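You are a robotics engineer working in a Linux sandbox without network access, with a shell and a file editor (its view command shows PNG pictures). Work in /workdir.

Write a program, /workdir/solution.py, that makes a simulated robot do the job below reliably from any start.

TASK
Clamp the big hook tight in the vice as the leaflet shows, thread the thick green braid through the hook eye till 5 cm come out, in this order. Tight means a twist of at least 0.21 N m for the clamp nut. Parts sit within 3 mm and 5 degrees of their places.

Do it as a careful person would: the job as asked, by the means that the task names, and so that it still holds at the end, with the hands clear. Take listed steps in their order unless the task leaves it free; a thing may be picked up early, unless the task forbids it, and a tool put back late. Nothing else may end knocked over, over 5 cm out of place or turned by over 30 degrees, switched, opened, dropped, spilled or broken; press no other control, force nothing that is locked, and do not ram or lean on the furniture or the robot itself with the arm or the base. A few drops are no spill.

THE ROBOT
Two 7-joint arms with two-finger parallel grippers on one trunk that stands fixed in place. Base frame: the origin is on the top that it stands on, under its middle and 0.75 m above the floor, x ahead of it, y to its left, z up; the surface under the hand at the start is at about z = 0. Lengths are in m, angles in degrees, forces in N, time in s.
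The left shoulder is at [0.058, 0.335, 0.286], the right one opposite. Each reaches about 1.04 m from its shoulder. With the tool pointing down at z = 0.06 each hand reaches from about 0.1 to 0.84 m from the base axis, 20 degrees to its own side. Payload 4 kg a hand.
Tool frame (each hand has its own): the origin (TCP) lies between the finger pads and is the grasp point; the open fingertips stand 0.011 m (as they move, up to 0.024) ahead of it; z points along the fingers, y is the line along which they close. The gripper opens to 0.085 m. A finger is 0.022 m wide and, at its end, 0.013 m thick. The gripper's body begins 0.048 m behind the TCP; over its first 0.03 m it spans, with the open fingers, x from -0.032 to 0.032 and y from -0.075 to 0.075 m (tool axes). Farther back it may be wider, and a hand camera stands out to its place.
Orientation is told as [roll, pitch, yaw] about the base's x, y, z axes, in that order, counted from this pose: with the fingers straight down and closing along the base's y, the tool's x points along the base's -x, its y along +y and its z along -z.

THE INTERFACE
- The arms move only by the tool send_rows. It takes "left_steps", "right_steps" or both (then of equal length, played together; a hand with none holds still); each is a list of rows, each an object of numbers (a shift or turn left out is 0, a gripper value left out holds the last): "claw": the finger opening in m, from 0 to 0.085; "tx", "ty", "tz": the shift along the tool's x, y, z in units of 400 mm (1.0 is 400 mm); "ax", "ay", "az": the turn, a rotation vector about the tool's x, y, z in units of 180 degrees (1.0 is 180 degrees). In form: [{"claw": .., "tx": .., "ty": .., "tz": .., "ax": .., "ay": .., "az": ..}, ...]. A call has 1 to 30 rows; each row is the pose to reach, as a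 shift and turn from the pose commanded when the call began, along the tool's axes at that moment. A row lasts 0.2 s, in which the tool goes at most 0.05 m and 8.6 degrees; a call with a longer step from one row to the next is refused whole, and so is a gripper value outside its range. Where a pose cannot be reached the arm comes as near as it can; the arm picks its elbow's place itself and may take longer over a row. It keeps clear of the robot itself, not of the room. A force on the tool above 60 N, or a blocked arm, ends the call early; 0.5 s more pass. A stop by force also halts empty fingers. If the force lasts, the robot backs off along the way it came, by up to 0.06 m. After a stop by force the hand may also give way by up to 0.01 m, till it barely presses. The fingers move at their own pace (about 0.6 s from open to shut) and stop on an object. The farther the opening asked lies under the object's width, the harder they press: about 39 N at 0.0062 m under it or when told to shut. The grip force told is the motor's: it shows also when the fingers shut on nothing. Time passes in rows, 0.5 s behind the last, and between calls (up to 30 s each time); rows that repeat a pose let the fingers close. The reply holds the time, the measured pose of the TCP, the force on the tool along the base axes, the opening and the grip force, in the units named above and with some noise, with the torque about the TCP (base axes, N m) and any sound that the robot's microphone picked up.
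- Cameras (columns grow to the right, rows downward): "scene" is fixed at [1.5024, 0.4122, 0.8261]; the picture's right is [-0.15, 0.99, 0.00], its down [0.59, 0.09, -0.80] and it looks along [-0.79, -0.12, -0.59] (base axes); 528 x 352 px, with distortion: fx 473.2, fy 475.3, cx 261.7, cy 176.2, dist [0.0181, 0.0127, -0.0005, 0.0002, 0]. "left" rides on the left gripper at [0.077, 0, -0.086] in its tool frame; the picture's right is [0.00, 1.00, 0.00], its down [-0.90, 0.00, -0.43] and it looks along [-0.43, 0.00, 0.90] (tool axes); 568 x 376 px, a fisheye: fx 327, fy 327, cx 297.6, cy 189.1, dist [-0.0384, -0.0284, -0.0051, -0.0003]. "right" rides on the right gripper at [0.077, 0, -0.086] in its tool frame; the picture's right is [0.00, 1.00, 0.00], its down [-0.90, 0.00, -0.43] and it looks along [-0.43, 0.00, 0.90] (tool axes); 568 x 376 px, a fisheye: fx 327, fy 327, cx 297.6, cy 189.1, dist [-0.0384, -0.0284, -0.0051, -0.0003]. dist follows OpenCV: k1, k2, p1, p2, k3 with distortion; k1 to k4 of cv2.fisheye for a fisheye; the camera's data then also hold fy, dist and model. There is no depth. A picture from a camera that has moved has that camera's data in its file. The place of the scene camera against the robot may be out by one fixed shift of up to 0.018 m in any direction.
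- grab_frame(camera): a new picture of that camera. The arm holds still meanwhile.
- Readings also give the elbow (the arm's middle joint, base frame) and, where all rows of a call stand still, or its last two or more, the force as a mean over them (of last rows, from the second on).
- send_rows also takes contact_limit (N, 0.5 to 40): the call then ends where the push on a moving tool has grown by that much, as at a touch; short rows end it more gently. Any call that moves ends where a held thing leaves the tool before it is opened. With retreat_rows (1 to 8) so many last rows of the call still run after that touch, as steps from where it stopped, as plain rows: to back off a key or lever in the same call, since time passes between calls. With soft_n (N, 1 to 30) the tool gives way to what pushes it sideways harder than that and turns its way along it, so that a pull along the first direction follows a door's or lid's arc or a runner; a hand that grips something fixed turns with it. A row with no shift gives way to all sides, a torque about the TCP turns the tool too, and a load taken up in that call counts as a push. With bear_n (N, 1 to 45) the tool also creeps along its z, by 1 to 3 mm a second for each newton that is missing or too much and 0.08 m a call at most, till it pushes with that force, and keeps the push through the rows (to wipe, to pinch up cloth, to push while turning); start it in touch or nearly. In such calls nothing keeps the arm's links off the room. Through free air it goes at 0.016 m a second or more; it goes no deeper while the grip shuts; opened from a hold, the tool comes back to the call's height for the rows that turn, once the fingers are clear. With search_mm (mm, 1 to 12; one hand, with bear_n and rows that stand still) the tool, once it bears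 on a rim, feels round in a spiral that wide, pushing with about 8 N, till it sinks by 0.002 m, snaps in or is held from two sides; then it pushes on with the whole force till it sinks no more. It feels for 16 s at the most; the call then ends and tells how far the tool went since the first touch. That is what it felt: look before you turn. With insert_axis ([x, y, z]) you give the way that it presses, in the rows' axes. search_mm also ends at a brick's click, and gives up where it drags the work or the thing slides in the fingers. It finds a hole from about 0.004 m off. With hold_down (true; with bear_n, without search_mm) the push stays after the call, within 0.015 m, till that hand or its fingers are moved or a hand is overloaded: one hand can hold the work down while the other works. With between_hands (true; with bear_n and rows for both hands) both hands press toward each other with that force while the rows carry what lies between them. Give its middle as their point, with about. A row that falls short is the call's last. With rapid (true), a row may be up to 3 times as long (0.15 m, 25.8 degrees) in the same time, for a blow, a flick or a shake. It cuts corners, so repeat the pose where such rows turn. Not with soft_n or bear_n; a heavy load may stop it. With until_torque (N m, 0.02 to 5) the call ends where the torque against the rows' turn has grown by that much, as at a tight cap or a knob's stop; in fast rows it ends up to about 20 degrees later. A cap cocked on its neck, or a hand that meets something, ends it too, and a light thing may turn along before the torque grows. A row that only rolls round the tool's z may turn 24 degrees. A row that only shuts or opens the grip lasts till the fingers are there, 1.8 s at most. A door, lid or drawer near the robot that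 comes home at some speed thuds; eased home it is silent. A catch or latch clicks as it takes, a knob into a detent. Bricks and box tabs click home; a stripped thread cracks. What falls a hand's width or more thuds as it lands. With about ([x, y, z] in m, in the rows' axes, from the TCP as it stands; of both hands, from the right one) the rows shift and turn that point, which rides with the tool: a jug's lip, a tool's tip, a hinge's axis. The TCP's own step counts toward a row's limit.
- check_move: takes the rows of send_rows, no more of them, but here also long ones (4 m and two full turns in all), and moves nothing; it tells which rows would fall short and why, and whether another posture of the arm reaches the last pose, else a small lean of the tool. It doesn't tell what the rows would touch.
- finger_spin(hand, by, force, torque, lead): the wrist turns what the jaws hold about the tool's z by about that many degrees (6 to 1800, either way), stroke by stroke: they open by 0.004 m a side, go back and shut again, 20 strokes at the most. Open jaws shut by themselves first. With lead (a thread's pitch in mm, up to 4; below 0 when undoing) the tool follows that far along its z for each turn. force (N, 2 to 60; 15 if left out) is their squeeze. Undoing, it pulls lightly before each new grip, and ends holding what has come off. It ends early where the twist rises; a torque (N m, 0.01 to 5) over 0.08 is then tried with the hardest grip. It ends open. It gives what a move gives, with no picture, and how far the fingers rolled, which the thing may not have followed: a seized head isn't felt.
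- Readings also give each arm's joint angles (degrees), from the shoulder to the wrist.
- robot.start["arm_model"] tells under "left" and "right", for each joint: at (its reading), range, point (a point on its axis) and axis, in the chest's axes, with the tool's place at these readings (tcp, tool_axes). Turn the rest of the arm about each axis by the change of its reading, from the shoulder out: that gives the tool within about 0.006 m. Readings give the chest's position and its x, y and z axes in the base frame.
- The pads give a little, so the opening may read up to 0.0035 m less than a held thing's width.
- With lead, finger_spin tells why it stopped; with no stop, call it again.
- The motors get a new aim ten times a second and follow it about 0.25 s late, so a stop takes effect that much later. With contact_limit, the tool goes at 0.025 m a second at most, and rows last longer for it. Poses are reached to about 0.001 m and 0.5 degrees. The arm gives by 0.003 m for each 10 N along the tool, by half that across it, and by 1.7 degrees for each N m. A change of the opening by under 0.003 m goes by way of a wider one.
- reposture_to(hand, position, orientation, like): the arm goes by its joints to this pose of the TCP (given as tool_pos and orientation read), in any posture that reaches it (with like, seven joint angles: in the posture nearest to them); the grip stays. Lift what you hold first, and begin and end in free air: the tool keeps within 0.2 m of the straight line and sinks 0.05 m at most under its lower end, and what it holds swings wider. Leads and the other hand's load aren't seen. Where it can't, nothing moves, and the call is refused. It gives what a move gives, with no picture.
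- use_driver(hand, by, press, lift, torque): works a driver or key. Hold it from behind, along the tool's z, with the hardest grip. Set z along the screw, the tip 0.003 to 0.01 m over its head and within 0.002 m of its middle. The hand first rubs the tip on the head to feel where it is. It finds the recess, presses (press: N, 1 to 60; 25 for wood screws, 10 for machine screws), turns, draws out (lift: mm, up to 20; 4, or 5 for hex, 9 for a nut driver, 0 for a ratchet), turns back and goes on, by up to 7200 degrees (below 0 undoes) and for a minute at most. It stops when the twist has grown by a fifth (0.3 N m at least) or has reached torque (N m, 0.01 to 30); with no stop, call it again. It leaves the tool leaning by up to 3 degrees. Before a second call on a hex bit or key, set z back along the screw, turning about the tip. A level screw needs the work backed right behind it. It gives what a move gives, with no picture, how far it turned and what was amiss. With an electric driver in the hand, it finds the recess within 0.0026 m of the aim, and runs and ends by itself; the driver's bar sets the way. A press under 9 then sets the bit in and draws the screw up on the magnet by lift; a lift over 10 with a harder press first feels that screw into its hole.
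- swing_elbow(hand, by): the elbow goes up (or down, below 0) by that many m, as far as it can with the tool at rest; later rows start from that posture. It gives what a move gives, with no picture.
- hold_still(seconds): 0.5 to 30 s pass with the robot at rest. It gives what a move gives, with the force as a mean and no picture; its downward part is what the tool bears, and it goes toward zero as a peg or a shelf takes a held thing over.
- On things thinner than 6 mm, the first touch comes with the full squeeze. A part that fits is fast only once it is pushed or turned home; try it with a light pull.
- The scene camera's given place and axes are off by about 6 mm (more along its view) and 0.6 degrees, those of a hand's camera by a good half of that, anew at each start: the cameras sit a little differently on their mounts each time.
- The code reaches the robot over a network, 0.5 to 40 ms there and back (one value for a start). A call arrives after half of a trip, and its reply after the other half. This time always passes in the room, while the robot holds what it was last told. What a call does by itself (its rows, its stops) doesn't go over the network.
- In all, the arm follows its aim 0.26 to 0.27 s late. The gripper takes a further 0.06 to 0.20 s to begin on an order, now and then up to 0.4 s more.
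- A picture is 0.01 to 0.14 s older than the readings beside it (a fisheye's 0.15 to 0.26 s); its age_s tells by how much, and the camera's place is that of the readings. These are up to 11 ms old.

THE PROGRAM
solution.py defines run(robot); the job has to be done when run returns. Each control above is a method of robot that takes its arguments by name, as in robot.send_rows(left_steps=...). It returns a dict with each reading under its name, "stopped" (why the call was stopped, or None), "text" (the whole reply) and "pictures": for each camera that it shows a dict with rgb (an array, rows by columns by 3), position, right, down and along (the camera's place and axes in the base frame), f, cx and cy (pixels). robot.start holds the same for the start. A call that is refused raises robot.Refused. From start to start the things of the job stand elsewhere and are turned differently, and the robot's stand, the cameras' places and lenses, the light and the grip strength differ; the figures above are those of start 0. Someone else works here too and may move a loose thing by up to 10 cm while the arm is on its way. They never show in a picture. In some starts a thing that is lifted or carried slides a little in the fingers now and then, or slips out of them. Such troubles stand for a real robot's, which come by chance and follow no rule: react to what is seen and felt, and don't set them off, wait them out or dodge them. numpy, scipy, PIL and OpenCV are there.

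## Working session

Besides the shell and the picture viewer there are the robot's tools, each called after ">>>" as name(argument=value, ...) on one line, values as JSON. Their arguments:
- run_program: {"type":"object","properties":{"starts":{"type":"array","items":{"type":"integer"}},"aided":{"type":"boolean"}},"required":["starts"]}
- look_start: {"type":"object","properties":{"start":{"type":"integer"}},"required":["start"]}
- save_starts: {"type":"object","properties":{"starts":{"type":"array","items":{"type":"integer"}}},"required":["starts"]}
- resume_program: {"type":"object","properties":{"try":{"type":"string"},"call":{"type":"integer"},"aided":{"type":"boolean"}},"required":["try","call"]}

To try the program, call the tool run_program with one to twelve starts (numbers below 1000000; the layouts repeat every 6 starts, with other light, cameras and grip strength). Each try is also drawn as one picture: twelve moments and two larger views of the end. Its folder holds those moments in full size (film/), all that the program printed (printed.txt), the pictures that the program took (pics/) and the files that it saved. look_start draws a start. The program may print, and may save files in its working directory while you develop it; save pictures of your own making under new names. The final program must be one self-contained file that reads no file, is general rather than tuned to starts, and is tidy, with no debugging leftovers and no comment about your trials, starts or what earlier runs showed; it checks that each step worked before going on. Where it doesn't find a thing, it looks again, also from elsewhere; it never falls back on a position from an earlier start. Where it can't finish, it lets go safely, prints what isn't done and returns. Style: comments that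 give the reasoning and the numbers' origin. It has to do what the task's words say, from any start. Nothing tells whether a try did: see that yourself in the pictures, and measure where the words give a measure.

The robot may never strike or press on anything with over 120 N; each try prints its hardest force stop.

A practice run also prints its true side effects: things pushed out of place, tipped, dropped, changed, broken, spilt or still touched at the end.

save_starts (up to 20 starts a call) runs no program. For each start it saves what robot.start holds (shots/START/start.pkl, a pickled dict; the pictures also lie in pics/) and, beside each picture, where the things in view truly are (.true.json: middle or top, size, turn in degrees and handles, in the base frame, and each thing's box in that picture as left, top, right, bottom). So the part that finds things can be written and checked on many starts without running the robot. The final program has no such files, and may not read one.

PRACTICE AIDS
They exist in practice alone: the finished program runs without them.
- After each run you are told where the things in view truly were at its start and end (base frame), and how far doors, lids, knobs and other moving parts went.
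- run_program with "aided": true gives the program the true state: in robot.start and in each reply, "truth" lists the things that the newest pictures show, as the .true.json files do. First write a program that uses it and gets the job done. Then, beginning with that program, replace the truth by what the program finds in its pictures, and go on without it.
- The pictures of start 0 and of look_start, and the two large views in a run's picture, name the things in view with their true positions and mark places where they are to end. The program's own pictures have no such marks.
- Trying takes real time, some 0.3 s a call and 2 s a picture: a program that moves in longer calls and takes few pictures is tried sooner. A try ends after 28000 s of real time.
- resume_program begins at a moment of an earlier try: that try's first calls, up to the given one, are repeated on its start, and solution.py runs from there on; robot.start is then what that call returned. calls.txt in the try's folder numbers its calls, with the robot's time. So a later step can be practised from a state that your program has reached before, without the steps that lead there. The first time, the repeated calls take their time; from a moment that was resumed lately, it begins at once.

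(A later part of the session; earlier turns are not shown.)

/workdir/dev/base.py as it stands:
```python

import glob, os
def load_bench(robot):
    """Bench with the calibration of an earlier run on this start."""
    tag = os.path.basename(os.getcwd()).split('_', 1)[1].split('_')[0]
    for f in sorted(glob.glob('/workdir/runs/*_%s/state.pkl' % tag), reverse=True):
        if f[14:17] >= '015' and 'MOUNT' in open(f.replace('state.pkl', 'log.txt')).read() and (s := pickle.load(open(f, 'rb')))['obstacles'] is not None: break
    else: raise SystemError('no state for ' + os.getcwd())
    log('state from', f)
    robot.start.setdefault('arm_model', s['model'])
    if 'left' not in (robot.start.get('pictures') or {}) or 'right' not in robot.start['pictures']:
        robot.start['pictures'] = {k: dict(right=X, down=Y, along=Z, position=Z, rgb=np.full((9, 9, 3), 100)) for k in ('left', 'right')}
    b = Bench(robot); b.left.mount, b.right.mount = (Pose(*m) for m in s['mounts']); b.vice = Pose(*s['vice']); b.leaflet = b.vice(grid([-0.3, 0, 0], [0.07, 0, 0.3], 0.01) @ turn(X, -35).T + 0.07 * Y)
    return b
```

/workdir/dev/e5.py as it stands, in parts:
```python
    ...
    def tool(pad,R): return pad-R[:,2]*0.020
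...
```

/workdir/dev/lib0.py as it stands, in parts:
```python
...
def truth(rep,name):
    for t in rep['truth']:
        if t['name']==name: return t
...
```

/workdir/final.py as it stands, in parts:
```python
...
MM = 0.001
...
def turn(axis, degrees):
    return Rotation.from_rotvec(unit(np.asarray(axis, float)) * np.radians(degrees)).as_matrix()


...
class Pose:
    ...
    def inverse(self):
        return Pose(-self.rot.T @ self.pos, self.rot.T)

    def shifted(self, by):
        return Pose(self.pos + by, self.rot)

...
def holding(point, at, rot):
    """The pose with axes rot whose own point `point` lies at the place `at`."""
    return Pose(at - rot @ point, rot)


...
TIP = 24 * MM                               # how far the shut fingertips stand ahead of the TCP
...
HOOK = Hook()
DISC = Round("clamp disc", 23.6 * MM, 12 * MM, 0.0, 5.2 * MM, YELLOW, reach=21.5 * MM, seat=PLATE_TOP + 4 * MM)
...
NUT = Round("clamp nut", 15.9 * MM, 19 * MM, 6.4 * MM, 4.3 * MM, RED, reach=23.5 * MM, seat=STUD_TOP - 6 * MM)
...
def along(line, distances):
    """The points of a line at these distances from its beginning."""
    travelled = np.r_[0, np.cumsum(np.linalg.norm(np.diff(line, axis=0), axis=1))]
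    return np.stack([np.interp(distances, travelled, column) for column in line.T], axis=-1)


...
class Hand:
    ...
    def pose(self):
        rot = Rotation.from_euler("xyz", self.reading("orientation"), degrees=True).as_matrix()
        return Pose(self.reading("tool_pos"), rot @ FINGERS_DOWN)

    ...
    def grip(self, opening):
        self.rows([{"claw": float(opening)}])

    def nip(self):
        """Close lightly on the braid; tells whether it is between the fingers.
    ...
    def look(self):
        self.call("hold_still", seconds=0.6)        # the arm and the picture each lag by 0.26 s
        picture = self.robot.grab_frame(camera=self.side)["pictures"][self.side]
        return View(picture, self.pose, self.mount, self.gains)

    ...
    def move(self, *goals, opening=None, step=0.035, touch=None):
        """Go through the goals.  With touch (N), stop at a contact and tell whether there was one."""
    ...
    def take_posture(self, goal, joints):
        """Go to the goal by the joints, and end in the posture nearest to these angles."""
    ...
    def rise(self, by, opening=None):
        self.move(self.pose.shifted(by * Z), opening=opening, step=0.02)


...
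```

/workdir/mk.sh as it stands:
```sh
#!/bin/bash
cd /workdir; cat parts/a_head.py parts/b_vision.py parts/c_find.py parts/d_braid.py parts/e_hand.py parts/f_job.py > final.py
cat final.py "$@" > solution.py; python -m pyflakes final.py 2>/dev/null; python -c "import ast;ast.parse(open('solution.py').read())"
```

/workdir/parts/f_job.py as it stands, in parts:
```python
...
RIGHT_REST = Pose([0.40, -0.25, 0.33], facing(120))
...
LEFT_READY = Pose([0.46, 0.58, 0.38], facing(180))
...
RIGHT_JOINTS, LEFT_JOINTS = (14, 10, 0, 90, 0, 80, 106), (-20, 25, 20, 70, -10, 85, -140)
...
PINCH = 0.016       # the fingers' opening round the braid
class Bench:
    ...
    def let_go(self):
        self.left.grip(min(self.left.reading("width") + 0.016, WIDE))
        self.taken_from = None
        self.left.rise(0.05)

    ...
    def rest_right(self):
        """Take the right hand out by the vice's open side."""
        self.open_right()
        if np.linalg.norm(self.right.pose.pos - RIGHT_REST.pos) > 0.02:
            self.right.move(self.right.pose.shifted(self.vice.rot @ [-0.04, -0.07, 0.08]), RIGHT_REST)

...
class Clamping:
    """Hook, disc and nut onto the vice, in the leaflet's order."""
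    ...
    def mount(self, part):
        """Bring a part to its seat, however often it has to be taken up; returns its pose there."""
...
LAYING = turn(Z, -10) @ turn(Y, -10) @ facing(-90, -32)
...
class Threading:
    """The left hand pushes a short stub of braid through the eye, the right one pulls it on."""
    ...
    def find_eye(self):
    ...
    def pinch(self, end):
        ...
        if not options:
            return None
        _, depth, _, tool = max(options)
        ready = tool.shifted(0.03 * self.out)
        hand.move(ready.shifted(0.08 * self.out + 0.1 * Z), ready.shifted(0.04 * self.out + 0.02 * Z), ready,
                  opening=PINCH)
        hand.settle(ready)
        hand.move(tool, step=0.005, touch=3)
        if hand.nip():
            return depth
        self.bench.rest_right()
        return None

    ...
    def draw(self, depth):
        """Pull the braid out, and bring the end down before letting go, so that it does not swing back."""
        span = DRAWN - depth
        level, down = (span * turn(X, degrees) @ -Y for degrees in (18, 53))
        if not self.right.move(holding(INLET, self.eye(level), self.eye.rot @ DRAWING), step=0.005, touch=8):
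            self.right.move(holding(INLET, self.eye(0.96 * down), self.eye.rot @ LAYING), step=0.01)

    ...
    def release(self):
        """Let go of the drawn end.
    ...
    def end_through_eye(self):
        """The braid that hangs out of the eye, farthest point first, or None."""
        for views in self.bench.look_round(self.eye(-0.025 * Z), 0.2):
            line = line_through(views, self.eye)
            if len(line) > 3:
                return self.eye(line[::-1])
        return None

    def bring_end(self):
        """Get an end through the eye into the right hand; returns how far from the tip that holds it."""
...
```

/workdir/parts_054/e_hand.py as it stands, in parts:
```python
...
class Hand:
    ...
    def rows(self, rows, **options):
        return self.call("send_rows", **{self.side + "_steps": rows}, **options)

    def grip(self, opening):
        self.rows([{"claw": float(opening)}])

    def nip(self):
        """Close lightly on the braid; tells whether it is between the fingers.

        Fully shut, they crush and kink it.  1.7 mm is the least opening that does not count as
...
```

>>> resume_program(try="061_start130", call=97, aided=true)

```text
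start 130: the program ran to its end; ended at 162 s after 20 calls; force stops 0; side effects: sea braid is still touched; picture: runs/062_start130/film.png
truly, at the start (base frame, m): big hook middle [0.657, 0.269, 0.023], turned 41.0 degrees; clamp disc middle [0.745, 0.344, 0.015], turned 41.0 degrees; clamp nut middle [0.798, 0.39, 0.019], turned 41.0 degrees; thick green braid middle [0.632, 0.38, 0.012]; hook eye top [0.704, 0.284, 0.023], turned 41.0 degrees; vice leaflet middle [0.246, 0.169, 0.133], turned 48.0 degrees; lid middle [0.279, 0.633, 0.059], turned 45.0 degrees; rubber stamp middle [0.431, 0.629, 0.039], turned 135.0 degrees; tying vice middle [0.495, 0.177, 0.053], turned 45.0 degrees; kitchen scale middle [0.417, 0.445, 0.009], turned 45.0 degrees; kitchen scale tare button middle [0.517, 0.424, 0.019], slid to -0.0 (shut 0.0, open 0.002); rig tub middle [0.279, 0.633, 0.03], turned 45.0 degrees; batch card middle [0.527, 0.647, 0.0], turned 45.0 degrees; batch card middle [0.601, 0.566, 0.0], turned 49.0 degrees; ink pad middle [0.453, 0.742, 0.008], turned 45.0 degrees; hook box lid middle [0.124, 0.51, 0.029], turned to -0.0 degrees (shut 0.0, open 160.0)
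truly, at the end (base frame, m): big hook middle [0.493, 0.174, 0.078], turned 45.0 degrees; clamp disc middle [0.745, 0.344, 0.015], turned 41.0 degrees; clamp nut middle [0.798, 0.39, 0.019], turned 41.0 degrees; thick green braid middle [0.552, 0.304, 0.021]; hook eye top [0.538, 0.192, 0.078], turned 45.0 degrees; tying vice middle [0.495, 0.177, 0.053], turned 45.0 degrees; kitchen scale tare button middle [0.517, 0.424, 0.019], slid to -0.0 (shut 0.0, open 0.002); vice parts board middle [0.678, 0.36, 0.011], turned 41.0 degrees; kitchen scale middle [0.417, 0.445, 0.009], turned 45.0 degrees; vice leaflet middle [0.246, 0.169, 0.133], turned 48.0 degrees; batch card middle [0.601, 0.566, 0.0], turned 49.0 degrees; rubber stamp middle [0.431, 0.629, 0.039], turned 135.0 degrees; batch card middle [0.527, 0.647, 0.0], turned 45.0 degrees
truly, parts that move: kitchen scale tare button slides from 0 (shut) to 2 (open) mm: -0 at the start, -0 to -0 on the way, -0 at the end; hook box lid turns from 0 (shut) to 160 (open) degrees: -0 at the start, -0 to -0 on the way, -0 at the end; ink pad lid turns from 0 (shut) to 180 (open) degrees: 180 at the start, 180 to 180 on the way, 180 at the end
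start 01r_? nearest corner in tool [-94. -86. 131.] F [-0.3  0.3  0.6]
touch 02r_? nearest corner in tool [-95. -85. 131.] F [0.  0.  0.7]
touch 03r_? nearest corner in tool [-94. -85. 131.] F [-1.   0.2  0.4]
squeeze 04r_? nearest corner in tool [-94. -85. 131.] F [ 0.5  0.1 -0.2]
squeeze 05r_? nearest corner in tool [-94. -85. 131.] F [ 0.1  0.4 -0.3]
```

>>> resume_program(try="061_start130", call=117, aided=true)

```text
start 130: the program ran to its end; ended at 192 s after 20 calls; force stops 0; side effects: none; picture: runs/063_start130/film.png
truly, at the start (base frame, m): big hook middle [0.657, 0.269, 0.023], turned 41.0 degrees; clamp disc middle [0.745, 0.344, 0.015], turned 41.0 degrees; clamp nut middle [0.798, 0.39, 0.019], turned 41.0 degrees; thick green braid middle [0.632, 0.38, 0.012]; hook eye top [0.704, 0.284, 0.023], turned 41.0 degrees; vice leaflet middle [0.246, 0.169, 0.133], turned 48.0 degrees; lid middle [0.279, 0.633, 0.059], turned 45.0 degrees; rubber stamp middle [0.431, 0.629, 0.039], turned 135.0 degrees; tying vice middle [0.495, 0.177, 0.053], turned 45.0 degrees; kitchen scale middle [0.417, 0.445, 0.009], turned 45.0 degrees; kitchen scale tare button middle [0.517, 0.424, 0.019], slid to -0.0 (shut 0.0, open 0.002); rig tub middle [0.279, 0.633, 0.03], turned 45.0 degrees; batch card middle [0.527, 0.647, 0.0], turned 45.0 degrees; batch card middle [0.601, 0.566, 0.0], turned 49.0 degrees; ink pad middle [0.453, 0.742, 0.008], turned 45.0 degrees; hook box lid middle [0.124, 0.51, 0.029], turned to -0.0 degrees (shut 0.0, open 160.0)
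truly, at the end (base frame, m): big hook middle [0.493, 0.174, 0.078], turned 45.0 degrees; clamp disc middle [0.745, 0.344, 0.015], turned 41.0 degrees; clamp nut middle [0.798, 0.39, 0.019], turned 41.0 degrees; thick green braid middle [0.568, 0.279, 0.024]; hook eye top [0.538, 0.192, 0.078], turned 45.0 degrees; tying vice middle [0.495, 0.177, 0.053], turned 45.0 degrees; kitchen scale tare button middle [0.517, 0.424, 0.019], slid to -0.0 (shut 0.0, open 0.002); vice parts board middle [0.678, 0.36, 0.011], turned 41.0 degrees; kitchen scale middle [0.417, 0.445, 0.009], turned 45.0 degrees; vice leaflet middle [0.246, 0.169, 0.133], turned 48.0 degrees; batch card middle [0.601, 0.566, 0.0], turned 49.0 degrees; rubber stamp middle [0.431, 0.629, 0.039], turned 135.0 degrees; batch card middle [0.527, 0.647, 0.0], turned 45.0 degrees
truly, parts that move: kitchen scale tare button slides from 0 (shut) to 2 (open) mm: -0 at the start, -0 to -0 on the way, -0 at the end; hook box lid turns from 0 (shut) to 160 (open) degrees: -0 at the start, -0 to -0 on the way, -0 at the end
start 01r_? nearest corner in tool [-29.   8.  60.] F [0.  0.7 0.4]
touch 02r_? nearest corner in tool [-29.   8.  61.] F [ 0.1 -0.5  0.7]
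touch 03r_? nearest corner in tool [-29.   7.  61.] F [0.6 0.2 0.3]
squeeze 04r_? nearest corner in tool [-29.   7.  61.] F [-0.4  0.5 -0.3]
squeeze 05r_? nearest corner in tool [-29.   7.  60.] F [-0.7  0.5 -0.4]
```

```bash
cd /workdir && python - <<'E'
p='parts/f_job.py'; s=open(p).read()
s=s.replace('''        hand.nip()
        self.bench.rest_right()
        hand.grip(1.5 * PINCH)''','''        hand.grip(0)        # a light nip would let it run through
        self.right.move(self.right.pose.shifted(0.03 * self.out), step=0.003)
        self.bench.rest_right()
        hand.grip(1.5 * PINCH)''')
open(p,'w').write(s)
E
cat > dev/x16.py <<'E'

def _run(robot):
    b = load_bench(robot); c = Clamping(b); R = b.right
    for hand, place, joints in ((b.right, RIGHT_REST, RIGHT_JOINTS), (b.left, LEFT_READY, LEFT_JOINTS)):
        hand.rise(max(0.38 - hand.pose.pos[2], 0)); hand.take_posture(place, joints)
    c.mount(HOOK); c.mount(DISC); b.seated += [NUT]
    t = Threading(b); t.find_eye(); depth = None
    while depth is None: depth = t.bring_end()
    t.draw(depth); t.release(); post = R.pose; b.let_go()
    rng = np.random.default_rng(); corner = np.array([-11 * MM, 0, TIP]); rot = t.eye.rot @ LAYING
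    def far():
        v = R.look(); tr = v.truth.get('thick green braid'); far.name = v.name
        return t.eye.inverse()(np.array(tr['corners']))[:, 1].min() * 1e3 if tr and 'corners' in tr else 0
    for i in range(14):
        at = t.eye(np.array([0, -12 + rng.uniform(1, 4), -32]) * MM); tool = holding(corner, at, rot)
        R.move(tool.shifted(0.015 * t.out), tool, opening=0.02, step=0.015); R.grip(0)
        R.move(holding(corner, at + 0.004 * t.out, rot @ turn(Y, 20)), tool, step=0.003)
        R.grip(PINCH); R.move(post, step=0.015); y = far()
        if y < -70:
            print('clings at', i, far.name, y); v = t.end_is_free; print('seen free', v()); t.end_is_free = lambda: False
            t.release(); b.let_go(); end = t.end_through_eye()
            print('after', None if end is None else t.eye.inverse()(end[0]) * 1e3); return
    print('never')
E
./mk.sh dev/hooks.py dev/base.py dev/x16.py
```

```text
(no output)
```

>>> run_program(starts=[128,129,130,131,133,134], aided=true)

```text
start 128: the program ran to its end; ended at 330 s after 250 calls; force stops 0; side effects: none; picture: runs/064_start128/film.png
truly, at the start (base frame, m): big hook middle [0.674, 0.281, 0.023], turned 45.0 degrees; clamp disc middle [0.755, 0.362, 0.015], turned 45.0 degrees; clamp nut middle [0.805, 0.412, 0.019], turned 45.0 degrees; thick green braid middle [0.64, 0.39, 0.012]; hook eye top [0.719, 0.299, 0.023], turned 45.0 degrees; rubber stamp middle [0.431, 0.629, 0.039], turned 135.0 degrees; lid middle [0.279, 0.633, 0.059], turned 45.0 degrees; batch card middle [0.527, 0.647, 0.0], turned 45.0 degrees; ink pad middle [0.453, 0.742, 0.008], turned 45.0 degrees; vice leaflet middle [0.241, 0.162, 0.133], turned 46.0 degrees; rig tub middle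 [0.279, 0.633, 0.03], turned 45.0 degrees; kitchen scale middle [0.417, 0.445, 0.009], turned 45.0 degrees; batch card middle [0.601, 0.566, 0.0], turned 49.0 degrees; kitchen scale tare button middle [0.517, 0.423, 0.019], slid to -0.0 (shut 0.0, open 0.002); ink pad lid middle [0.401, 0.794, 0.016], turned to 180.0 degrees (shut 0.0, open 180.0); tying vice middle [0.495, 0.177, 0.053], turned 45.0 degrees
truly, at the end (base frame, m): big hook middle [0.493, 0.175, 0.078], turned 44.0 degrees; clamp disc middle [0.471, 0.153, 0.086], turned 42.0 degrees; clamp nut middle [0.805, 0.412, 0.019], turned 45.0 degrees; thick green braid middle [0.57, 0.277, 0.022]; hook eye top [0.538, 0.192, 0.078], turned 44.0 degrees; tying vice middle [0.495, 0.177, 0.053], turned 45.0 degrees; kitchen scale tare button middle [0.517, 0.423, 0.019], slid to -0.0 (shut 0.0, open 0.002); vice parts board middle [0.688, 0.373, 0.011], turned 45.0 degrees; kitchen scale middle [0.417, 0.445, 0.009], turned 45.0 degrees; vice leaflet middle [0.241, 0.162, 0.133], turned 46.0 degrees; batch card middle [0.601, 0.566, 0.0], turned 49.0 degrees; rubber stamp middle [0.431, 0.629, 0.039], turned 135.0 degrees
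truly, parts that move: kitchen scale tare button slides from 0 (shut) to 2 (open) mm: -0 at the start, -0 to -0 on the way, -0 at the end; ink pad lid turns from 0 (shut) to 180 (open) degrees: 180 at the start, 180 to 180 on the way, 180 at the end; hook box lid turns from 0 (shut) to 160 (open) degrees: -0 at the start, -0 to -0 on the way, -0 at the end
never

start 129: the program ran to its end; ended at 193 s after 133 calls; force stops 0; side effects: sea braid is still touched; picture: runs/064_start129/film.png
truly, at the start (base frame, m): big hook middle [0.659, 0.254, 0.023], turned 44.0 degrees; clamp disc middle [0.742, 0.334, 0.015], turned 44.0 degrees; clamp nut middle [0.792, 0.383, 0.019], turned 44.0 degrees; thick green braid middle [0.627, 0.364, 0.012]; hook eye top [0.704, 0.272, 0.023], turned 44.0 degrees; vice leaflet middle [0.222, 0.18, 0.133], turned 40.0 degrees; kitchen scale middle [0.417, 0.445, 0.009], turned 45.0 degrees; tying vice middle [0.495, 0.177, 0.053], turned 45.0 degrees; kitchen scale tare button middle [0.517, 0.424, 0.019], slid to -0.0 (shut 0.0, open 0.002); lid middle [0.279, 0.633, 0.059], turned 45.0 degrees; rubber stamp middle [0.431, 0.629, 0.039], turned 135.0 degrees; rig tub middle [0.279, 0.633, 0.03], turned 45.0 degrees; batch card middle [0.527, 0.647, 0.0], turned 45.0 degrees; batch card middle [0.601, 0.566, 0.0], turned 49.0 degrees; hook box lid middle [0.124, 0.51, 0.029], turned to -0.0 degrees (shut 0.0, open 160.0); hook box middle [0.124, 0.51, 0.013], turned 69.0 degrees
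truly, at the end (base frame, m): big hook middle [0.493, 0.175, 0.078], turned 45.0 degrees; clamp disc middle [0.47, 0.153, 0.086], turned 44.0 degrees; clamp nut middle [0.792, 0.383, 0.019], turned 44.0 degrees; thick green braid middle [0.554, 0.293, 0.023]; hook eye top [0.538, 0.193, 0.078], turned 45.0 degrees; tying vice middle [0.495, 0.177, 0.053], turned 45.0 degrees; vice parts board middle [0.675, 0.346, 0.011], turned 44.0 degrees; kitchen scale tare button middle [0.517, 0.424, 0.019], slid to -0.0 (shut 0.0, open 0.002); kitchen scale middle [0.417, 0.445, 0.009], turned 45.0 degrees; vice leaflet middle [0.222, 0.18, 0.133], turned 40.0 degrees; batch card middle [0.601, 0.566, 0.0], turned 49.0 degrees; rubber stamp middle [0.431, 0.629, 0.039], turned 135.0 degrees; batch card middle [0.527, 0.647, 0.0], turned 45.0 degrees
truly, parts that move: kitchen scale tare button slides from 0 (shut) to 2 (open) mm: -0 at the start, -0 to -0 on the way, -0 at the end; hook box lid turns from 0 (shut) to 160 (open) degrees: -0 at the start, -0 to -0 on the way, -0 at the end; ink pad lid turns from 0 (shut) to 180 (open) degrees: 180 at the start, 180 to 180 on the way, 180 at the end
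Traceback (most recent call last):
  File "solution.py", line 797, in rows
    return self.call("send_rows", **{self.side + "_steps": rows}, **options)
           ~~~~~~~~~^^^^^^^^^^^^^^^^^^^^^^^^^^^^^^^^^^^^^^^^^^^^^^^^^^^^^^^^
  File "solution.py", line 1622, in wcall
    try: return _call(self, control, **k)
                ~~~~~^^^^^^^^^^^^^^^^^^^^
  File "solution.py", line 793, in call
    raise Slipped(stopped)
<run_path>.Slipped: stopped in row 1 (right hand): the held thing left the tool; the commanded pose is now the measured one

start 130: the program ran to its end; ended at 412 s after 309 calls; force stops 0; side effects: none; picture: runs/064_start130/film.png
truly, at the start (base frame, m): big hook middle [0.657, 0.269, 0.023], turned 41.0 degrees; clamp disc middle [0.745, 0.344, 0.015], turned 41.0 degrees; clamp nut middle [0.798, 0.39, 0.019], turned 41.0 degrees; thick green braid middle [0.632, 0.38, 0.012]; hook eye top [0.704, 0.284, 0.023], turned 41.0 degrees; vice leaflet middle [0.246, 0.169, 0.133], turned 48.0 degrees; lid middle [0.279, 0.633, 0.059], turned 45.0 degrees; rubber stamp middle [0.431, 0.629, 0.039], turned 135.0 degrees; tying vice middle [0.495, 0.177, 0.053], turned 45.0 degrees; kitchen scale middle [0.417, 0.445, 0.009], turned 45.0 degrees; kitchen scale tare button middle [0.517, 0.424, 0.019], slid to -0.0 (shut 0.0, open 0.002); rig tub middle [0.279, 0.633, 0.03], turned 45.0 degrees; batch card middle [0.527, 0.647, 0.0], turned 45.0 degrees; batch card middle [0.601, 0.566, 0.0], turned 49.0 degrees; ink pad middle [0.453, 0.742, 0.008], turned 45.0 degrees; hook box lid middle [0.124, 0.51, 0.029], turned to -0.0 degrees (shut 0.0, open 160.0)
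truly, at the end (base frame, m): big hook middle [0.493, 0.174, 0.078], turned 45.0 degrees; clamp disc middle [0.47, 0.151, 0.086], turned 80.0 degrees; clamp nut middle [0.797, 0.39, 0.019], turned 41.0 degrees; thick green braid middle [0.566, 0.276, 0.023]; hook eye top [0.538, 0.192, 0.078], turned 45.0 degrees; tying vice middle [0.495, 0.177, 0.053], turned 45.0 degrees; kitchen scale tare button middle [0.517, 0.424, 0.019], slid to -0.0 (shut 0.0, open 0.002); vice parts board middle [0.678, 0.36, 0.011], turned 41.0 degrees; vice leaflet middle [0.246, 0.169, 0.133], turned 48.0 degrees; kitchen scale middle [0.417, 0.445, 0.009], turned 45.0 degrees; batch card middle [0.601, 0.566, 0.0], turned 49.0 degrees; rubber stamp middle [0.431, 0.629, 0.039], turned 135.0 degrees
truly, parts that move: kitchen scale tare button slides from 0 (shut) to 2 (open) mm: -0 at the start, -0 to -0 on the way, -0 at the end; hook box lid turns from 0 (shut) to 160 (open) degrees: -0 at the start, -0 to -0 on the way, -0 at the end; ink pad lid turns from 0 (shut) to 180 (open) degrees: 180 at the start, 180 to 180 on the way, 180 at the end
The clamp disc slipped out of the fingers.
never

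start 131: the program ran to its end; ended at 353 s after 270 calls; force stops 0; side effects: none; picture: runs/064_start131/film.png
truly, at the start (base frame, m): big hook middle [0.677, 0.264, 0.023], turned 43.0 degrees; clamp disc middle [0.761, 0.344, 0.015], turned 43.0 degrees; clamp nut middle [0.812, 0.392, 0.019], turned 43.0 degrees; thick green braid middle [0.646, 0.374, 0.012]; hook eye top [0.723, 0.281, 0.023], turned 43.0 degrees; vice leaflet middle [0.23, 0.176, 0.133], turned 48.0 degrees; kitchen scale middle [0.417, 0.445, 0.009], turned 45.0 degrees; kitchen scale tare button middle [0.517, 0.423, 0.019], slid to -0.0 (shut 0.0, open 0.002); tying vice middle [0.495, 0.177, 0.053], turned 45.0 degrees; rubber stamp middle [0.431, 0.629, 0.039], turned 135.0 degrees; lid middle [0.279, 0.633, 0.059], turned 45.0 degrees; batch card middle [0.601, 0.566, 0.0], turned 49.0 degrees; rig tub middle [0.279, 0.633, 0.03], turned 45.0 degrees; batch card middle [0.527, 0.647, 0.0], turned 45.0 degrees; vice parts board middle [0.694, 0.356, 0.011], turned 43.0 degrees; ink pad middle [0.453, 0.742, 0.008], turned 45.0 degrees
truly, at the end (base frame, m): big hook middle [0.492, 0.174, 0.078], turned 44.0 degrees; clamp disc middle [0.47, 0.152, 0.086], turned 39.0 degrees; clamp nut middle [0.811, 0.392, 0.019], turned 43.0 degrees; thick green braid middle [0.573, 0.272, 0.023]; hook eye top [0.537, 0.192, 0.078], turned 44.0 degrees; tying vice middle [0.495, 0.177, 0.053], turned 45.0 degrees; kitchen scale tare button middle [0.517, 0.423, 0.019], slid to -0.0 (shut 0.0, open 0.002); vice parts board middle [0.694, 0.356, 0.011], turned 43.0 degrees; kitchen scale middle [0.417, 0.445, 0.009], turned 45.0 degrees; vice leaflet middle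 [0.23, 0.176, 0.133], turned 48.0 degrees; batch card middle [0.601, 0.566, 0.0], turned 49.0 degrees; rubber stamp middle [0.431, 0.629, 0.039], turned 135.0 degrees
truly, parts that move: kitchen scale tare button slides from 0 (shut) to 2 (open) mm: -0 at the start, -0 to -0 on the way, -0 at the end; ink pad lid turns from 0 (shut) to 180 (open) degrees: 180 at the start, 180 to 180 on the way, 180 at the end
never

start 133: the program ran to its end; ended at 328 s after 244 calls; force stops 0; side effects: none; picture: runs/064_start133/film.png
truly, at the start (base frame, m): big hook middle [0.67, 0.288, 0.023], turned 44.0 degrees; clamp disc middle [0.752, 0.368, 0.015], turned 44.0 degrees; clamp nut middle [0.803, 0.417, 0.019], turned 44.0 degrees; thick green braid middle [0.637, 0.397, 0.012]; hook eye top [0.715, 0.305, 0.023], turned 44.0 degrees; kitchen scale middle [0.417, 0.445, 0.009], turned 45.0 degrees; kitchen scale tare button middle [0.517, 0.423, 0.019], slid to -0.0 (shut 0.0, open 0.002); vice leaflet middle [0.227, 0.182, 0.133], turned 38.0 degrees; rubber stamp middle [0.431, 0.629, 0.039], turned 135.0 degrees; tying vice middle [0.495, 0.177, 0.053], turned 45.0 degrees; lid middle [0.279, 0.633, 0.059], turned 45.0 degrees; rig tub middle [0.279, 0.633, 0.03], turned 45.0 degrees; batch card middle [0.601, 0.566, 0.0], turned 49.0 degrees; batch card middle [0.527, 0.647, 0.0], turned 45.0 degrees; vice parts board middle [0.685, 0.38, 0.011], turned 44.0 degrees; ink pad middle [0.453, 0.742, 0.008], turned 45.0 degrees
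truly, at the end (base frame, m): big hook middle [0.493, 0.174, 0.078], turned 44.0 degrees; clamp disc middle [0.47, 0.153, 0.086], turned 41.0 degrees; clamp nut middle [0.802, 0.417, 0.019], turned 44.0 degrees; thick green braid middle [0.568, 0.277, 0.023]; hook eye top [0.538, 0.192, 0.078], turned 44.0 degrees; tying vice middle [0.495, 0.177, 0.053], turned 45.0 degrees; kitchen scale tare button middle [0.517, 0.423, 0.019], slid to -0.0 (shut 0.0, open 0.002); vice parts board middle [0.685, 0.38, 0.011], turned 44.0 degrees; kitchen scale middle [0.417, 0.445, 0.009], turned 45.0 degrees; vice leaflet middle [0.227, 0.182, 0.133], turned 38.0 degrees; batch card middle [0.601, 0.566, 0.0], turned 49.0 degrees; rubber stamp middle [0.431, 0.629, 0.039], turned 135.0 degrees
truly, parts that move: kitchen scale tare button slides from 0 (shut) to 2 (open) mm: -0 at the start, -0 to -0 on the way, -0 at the end; hook box lid turns from 0 (shut) to 160 (open) degrees: -0 at the start, -0 to -0 on the way, -0 at the end; ink pad lid turns from 0 (shut) to 180 (open) degrees: 180 at the start, 180 to 180 on the way, 180 at the end
never

start 134: the program ran to its end; ended at 352 s after 263 calls; force stops 0; side effects: none; picture: runs/064_start134/film.png
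truly, at the start (base frame, m): big hook middle [0.674, 0.281, 0.023], turned 45.0 degrees; clamp disc middle [0.755, 0.362, 0.015], turned 45.0 degrees; clamp nut middle [0.805, 0.412, 0.019], turned 45.0 degrees; thick green braid middle [0.64, 0.39, 0.012]; hook eye top [0.719, 0.299, 0.023], turned 45.0 degrees; vice leaflet middle [0.241, 0.162, 0.133], turned 46.0 degrees; kitchen scale middle [0.417, 0.445, 0.009], turned 45.0 degrees; rubber stamp middle [0.431, 0.629, 0.039], turned 135.0 degrees; lid middle [0.279, 0.633, 0.059], turned 45.0 degrees; kitchen scale tare button middle [0.517, 0.423, 0.019], slid to -0.0 (shut 0.0, open 0.002); tying vice middle [0.495, 0.177, 0.053], turned 45.0 degrees; batch card middle [0.527, 0.647, 0.0], turned 45.0 degrees; batch card middle [0.601, 0.566, 0.0], turned 49.0 degrees; ink pad middle [0.453, 0.742, 0.008], turned 45.0 degrees; hook box lid middle [0.124, 0.51, 0.029], turned to -0.0 degrees (shut 0.0, open 160.0); ink pad lid middle [0.401, 0.794, 0.016], turned to 180.0 degrees (shut 0.0, open 180.0)
truly, at the end (base frame, m): big hook middle [0.493, 0.175, 0.078], turned 45.0 degrees; clamp disc middle [0.471, 0.152, 0.086], turned 34.0 degrees; clamp nut middle [0.805, 0.412, 0.019], turned 45.0 degrees; thick green braid middle [0.567, 0.271, 0.022]; hook eye top [0.538, 0.193, 0.078], turned 45.0 degrees; tying vice middle [0.495, 0.177, 0.053], turned 45.0 degrees; kitchen scale tare button middle [0.517, 0.423, 0.019], slid to -0.0 (shut 0.0, open 0.002); vice parts board middle [0.688, 0.373, 0.011], turned 45.0 degrees; kitchen scale middle [0.417, 0.445, 0.009], turned 45.0 degrees; vice leaflet middle [0.241, 0.162, 0.133], turned 46.0 degrees; batch card middle [0.601, 0.566, 0.0], turned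 49.0 degrees; rubber stamp middle [0.431, 0.629, 0.039], turned 135.0 degrees
truly, parts that move: kitchen scale tare button slides from 0 (shut) to 2 (open) mm: -0 at the start, -0 to -0 on the way, -0 at the end; hook box lid turns from 0 (shut) to 160 (open) degrees: -0 at the start, -0 to -0 on the way, -0 at the end; ink pad lid turns from 0 (shut) to 180 (open) degrees: 180 at the start, 180 to 180 on the way, 180 at the end
never
```

```bash
cd /workdir && tail -n 60 runs/064_start129/log.txt | grep -v "^ *File\|^    \|Traceback" | grep -A12 "STEP feed" | sed 's/ q \[[^]]*\]//;s/ T \[[^]]*\]//' | cut -c1-190 | tail -8;  grep -A9 "STEP pinch" runs/064_start129/log.txt | sed 's/ q \[[^]]*\]//;s/ T \[[^]]*\]//' | cut -c1-200; for s in 128 130 131; do grep "? r send_r" runs/064_start$s/log.txt | grep -o "w 0.000[0-9]* [0-9.]*\|w 0.0 [0-9.]*" | tr '\n' ' ' | cut -c1-300; echo; done; grep "pic .*r_?" runs/064_start128/log.txt | cut -c1-120 | sed -n '1p;7p;14p'
```

```text
  #128 pinch r send_r 187.3 [ 75.99 -79.76  83.  ] [-36.4 -54.4 155.8] F [-0.9 -0.4  1.1] w 0.0162 0.0  
  #129 pinch r send_r 188.1 [ 74.79 -80.54  81.5 ] [-36.3 -54.3 155.8] F [ 0.1  0.2 -0.2] w 0.0162 0.0  
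  #130 pinch r send_r 188.8 [ 74.65 -78.98  81.6 ] [-36.3 -54.3 155.8] F [ 0.6 -0.4 -0.1] w 0.0162 0.1  
  #131 pinch r send_r 190.6 [ 76.04 -49.57  81.6 ] [-35.8 -54.8 155.4] F [ 0.4 -0.3  0.3] w 0.0162 0.1  
STEP pinch RAISED Slipped('stopped in row 1 (right hand): the held thing left the tool; the commanded pose is now the measured one')
STEP hand_over RAISED Slipped('stopped in row 1 (right hand): the held thing left the tool; the commanded pose is now the measured one')
STEP bring_end RAISED Slipped('stopped in row 1 (right hand): the held thing left the tool; the commanded pose is now the measured one')
<run_path>.Slipped: stopped in row 1 (right hand): the held thing left the tool; the commanded pose is now the measured one
STEP pinch RAISED Slipped('stopped in row 1 (right hand): the held thing left the tool; the commanded pose is now the measured one')
STEP hand_over RAISED Slipped('stopped in row 1 (right hand): the held thing left the tool; the commanded pose is now the measured one')
STEP bring_end RAISED Slipped('stopped in row 1 (right hand): the held thing left the tool; the commanded pose is now the measured one')
Traceback (most recent call last):
  File "solution.py", line 1687, in run
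    try: _run(robot)
         ~~~~^^^^^^^
  File "solution.py", line 1711, in _run
    while depth is None: depth = t.bring_end()
                                 ~~~~~~~~~~~^^
w 0.0 34.0 w 0.0 33.5 w 0.0 34.0 w 0.0 34.2 w 0.0001 34.7 w 0.0001 34.1 w 0.0 34.1 w 0.0 34.1 w 0.0 33.8 w 0.0 33.7 w 0.0001 35.0 w 0.0001 35.4 w 0.0 35.5 w 0.0 34.9 w 0.0 34.8 w 0.0 35.4 w 0.0 34.8 w 0.0 34.5 w 0.0 35.7 w 0.0 35.5 w 0.0001 36.6 w 0.0001 36.6 w 0.0 34.0 w 0.0 33.9 w 0.0 34.0 w 0.0 3

w 0.0 20.9 w 0.0 20.4 w 0.0002 22.0 w 0.0002 21.7 w 0.0 21.0 w 0.0 20.4 w 0.0 21.6 w 0.0 21.4 w 0.0001 20.6 w 0.0001 20.4 w 0.0001 21.7 w 0.0001 21.2 w 0.0002 21.1 w 0.0002 21.4 w 0.0 22.2 w 0.0 21.7 w 0.0001 21.9 w 0.0001 21.5 w 0.0001 22.1 w 0.0001 21.7 w 0.0 21.7 w 0.0 20.7 w 0.0 21.8 w 0.0 21.3 

w 0.0001 22.5 w 0.0001 23.5 w 0.0 28.3 w 0.0 27.1 w 0.0 25.9 w 0.0 26.0 w 0.0 27.0 w 0.0 27.1 w 0.0001 27.2 w 0.0001 27.0 w 0.0 24.9 w 0.0 24.8 w 0.0 27.1 w 0.0 27.5 w 0.0001 28.6 w 0.0001 28.6 w 0.0 25.2 w 0.0 25.1 w 0.0 26.2 w 0.0 26.7 w 0.0002 25.5 w 0.0002 25.6 w 0.0 28.0 w 0.0 27.3 w 0.0 28.0 w

 pic 28r_? #159 [[223, 103, -69], [-3, -7, -9], [-3, -33, -72]]
 pic 34r_? #201 [[223, 102, -69], [-3, -7, -10], [-2, -34, -73]]
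 pic 41r_? #250 [[220, 103, -69], [-1, -7, -10], [4, -33, -68]]
```

```bash
cd /workdir && python - <<'E'
p='parts/e_hand.py'; s=open(p).read()
s=s.replace('''        self.rows([{"claw": float(opening)}])
''','''        try:
            self.rows([{"claw": float(opening)}])
        except Slipped:         # a brief touch can count as a hold and its loss; the readings tell what is held
            pass
''')
open(p,'w').write(s)
p='dev/x16.py'; s=open(p).read()
s=s.replace("post = R.pose; b.let_go()","post = R.pose; b.rest_right(); b.let_go(); line = t.end_through_eye()[::-1]; b.left.rise(0.08); R.move(post.shifted(0.08 * t.out + 0.1 * Z), post)")
s=s.replace("at = t.eye(np.array([0, -12 + rng.uniform(1, 4), -32]) * MM)","at = along(line, rng.uniform(0.03, 0.045)) - rng.uniform(1.5, 4.5) * MM * t.out")
s=s.replace("R.move(holding(corner, at + 0.004 * t.out, rot @ turn(Y, 20)), tool, step=0.003)","""try: R.move(holding(corner, at + 0.006 * t.out, rot @ turn(Y, 20)), tool, step=0.003)
        except Slipped: pass""")
s=s.replace("c.mount(DISC); b.seated += [NUT]","c.mount(DISC); b.seated += [NUT]").replace("range(14)","range(16)")
open(p,'w').write(s)
E
sed -i 's/elif sys._getframe(3).f_code.co_name == .nip.: pass/elif sys._getframe(3).f_code.co_name == "nip" and not s: pass/' dev/hooks.py
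./mk.sh dev/hooks.py dev/base.py dev/x16.py
```

```text
(no output)
```

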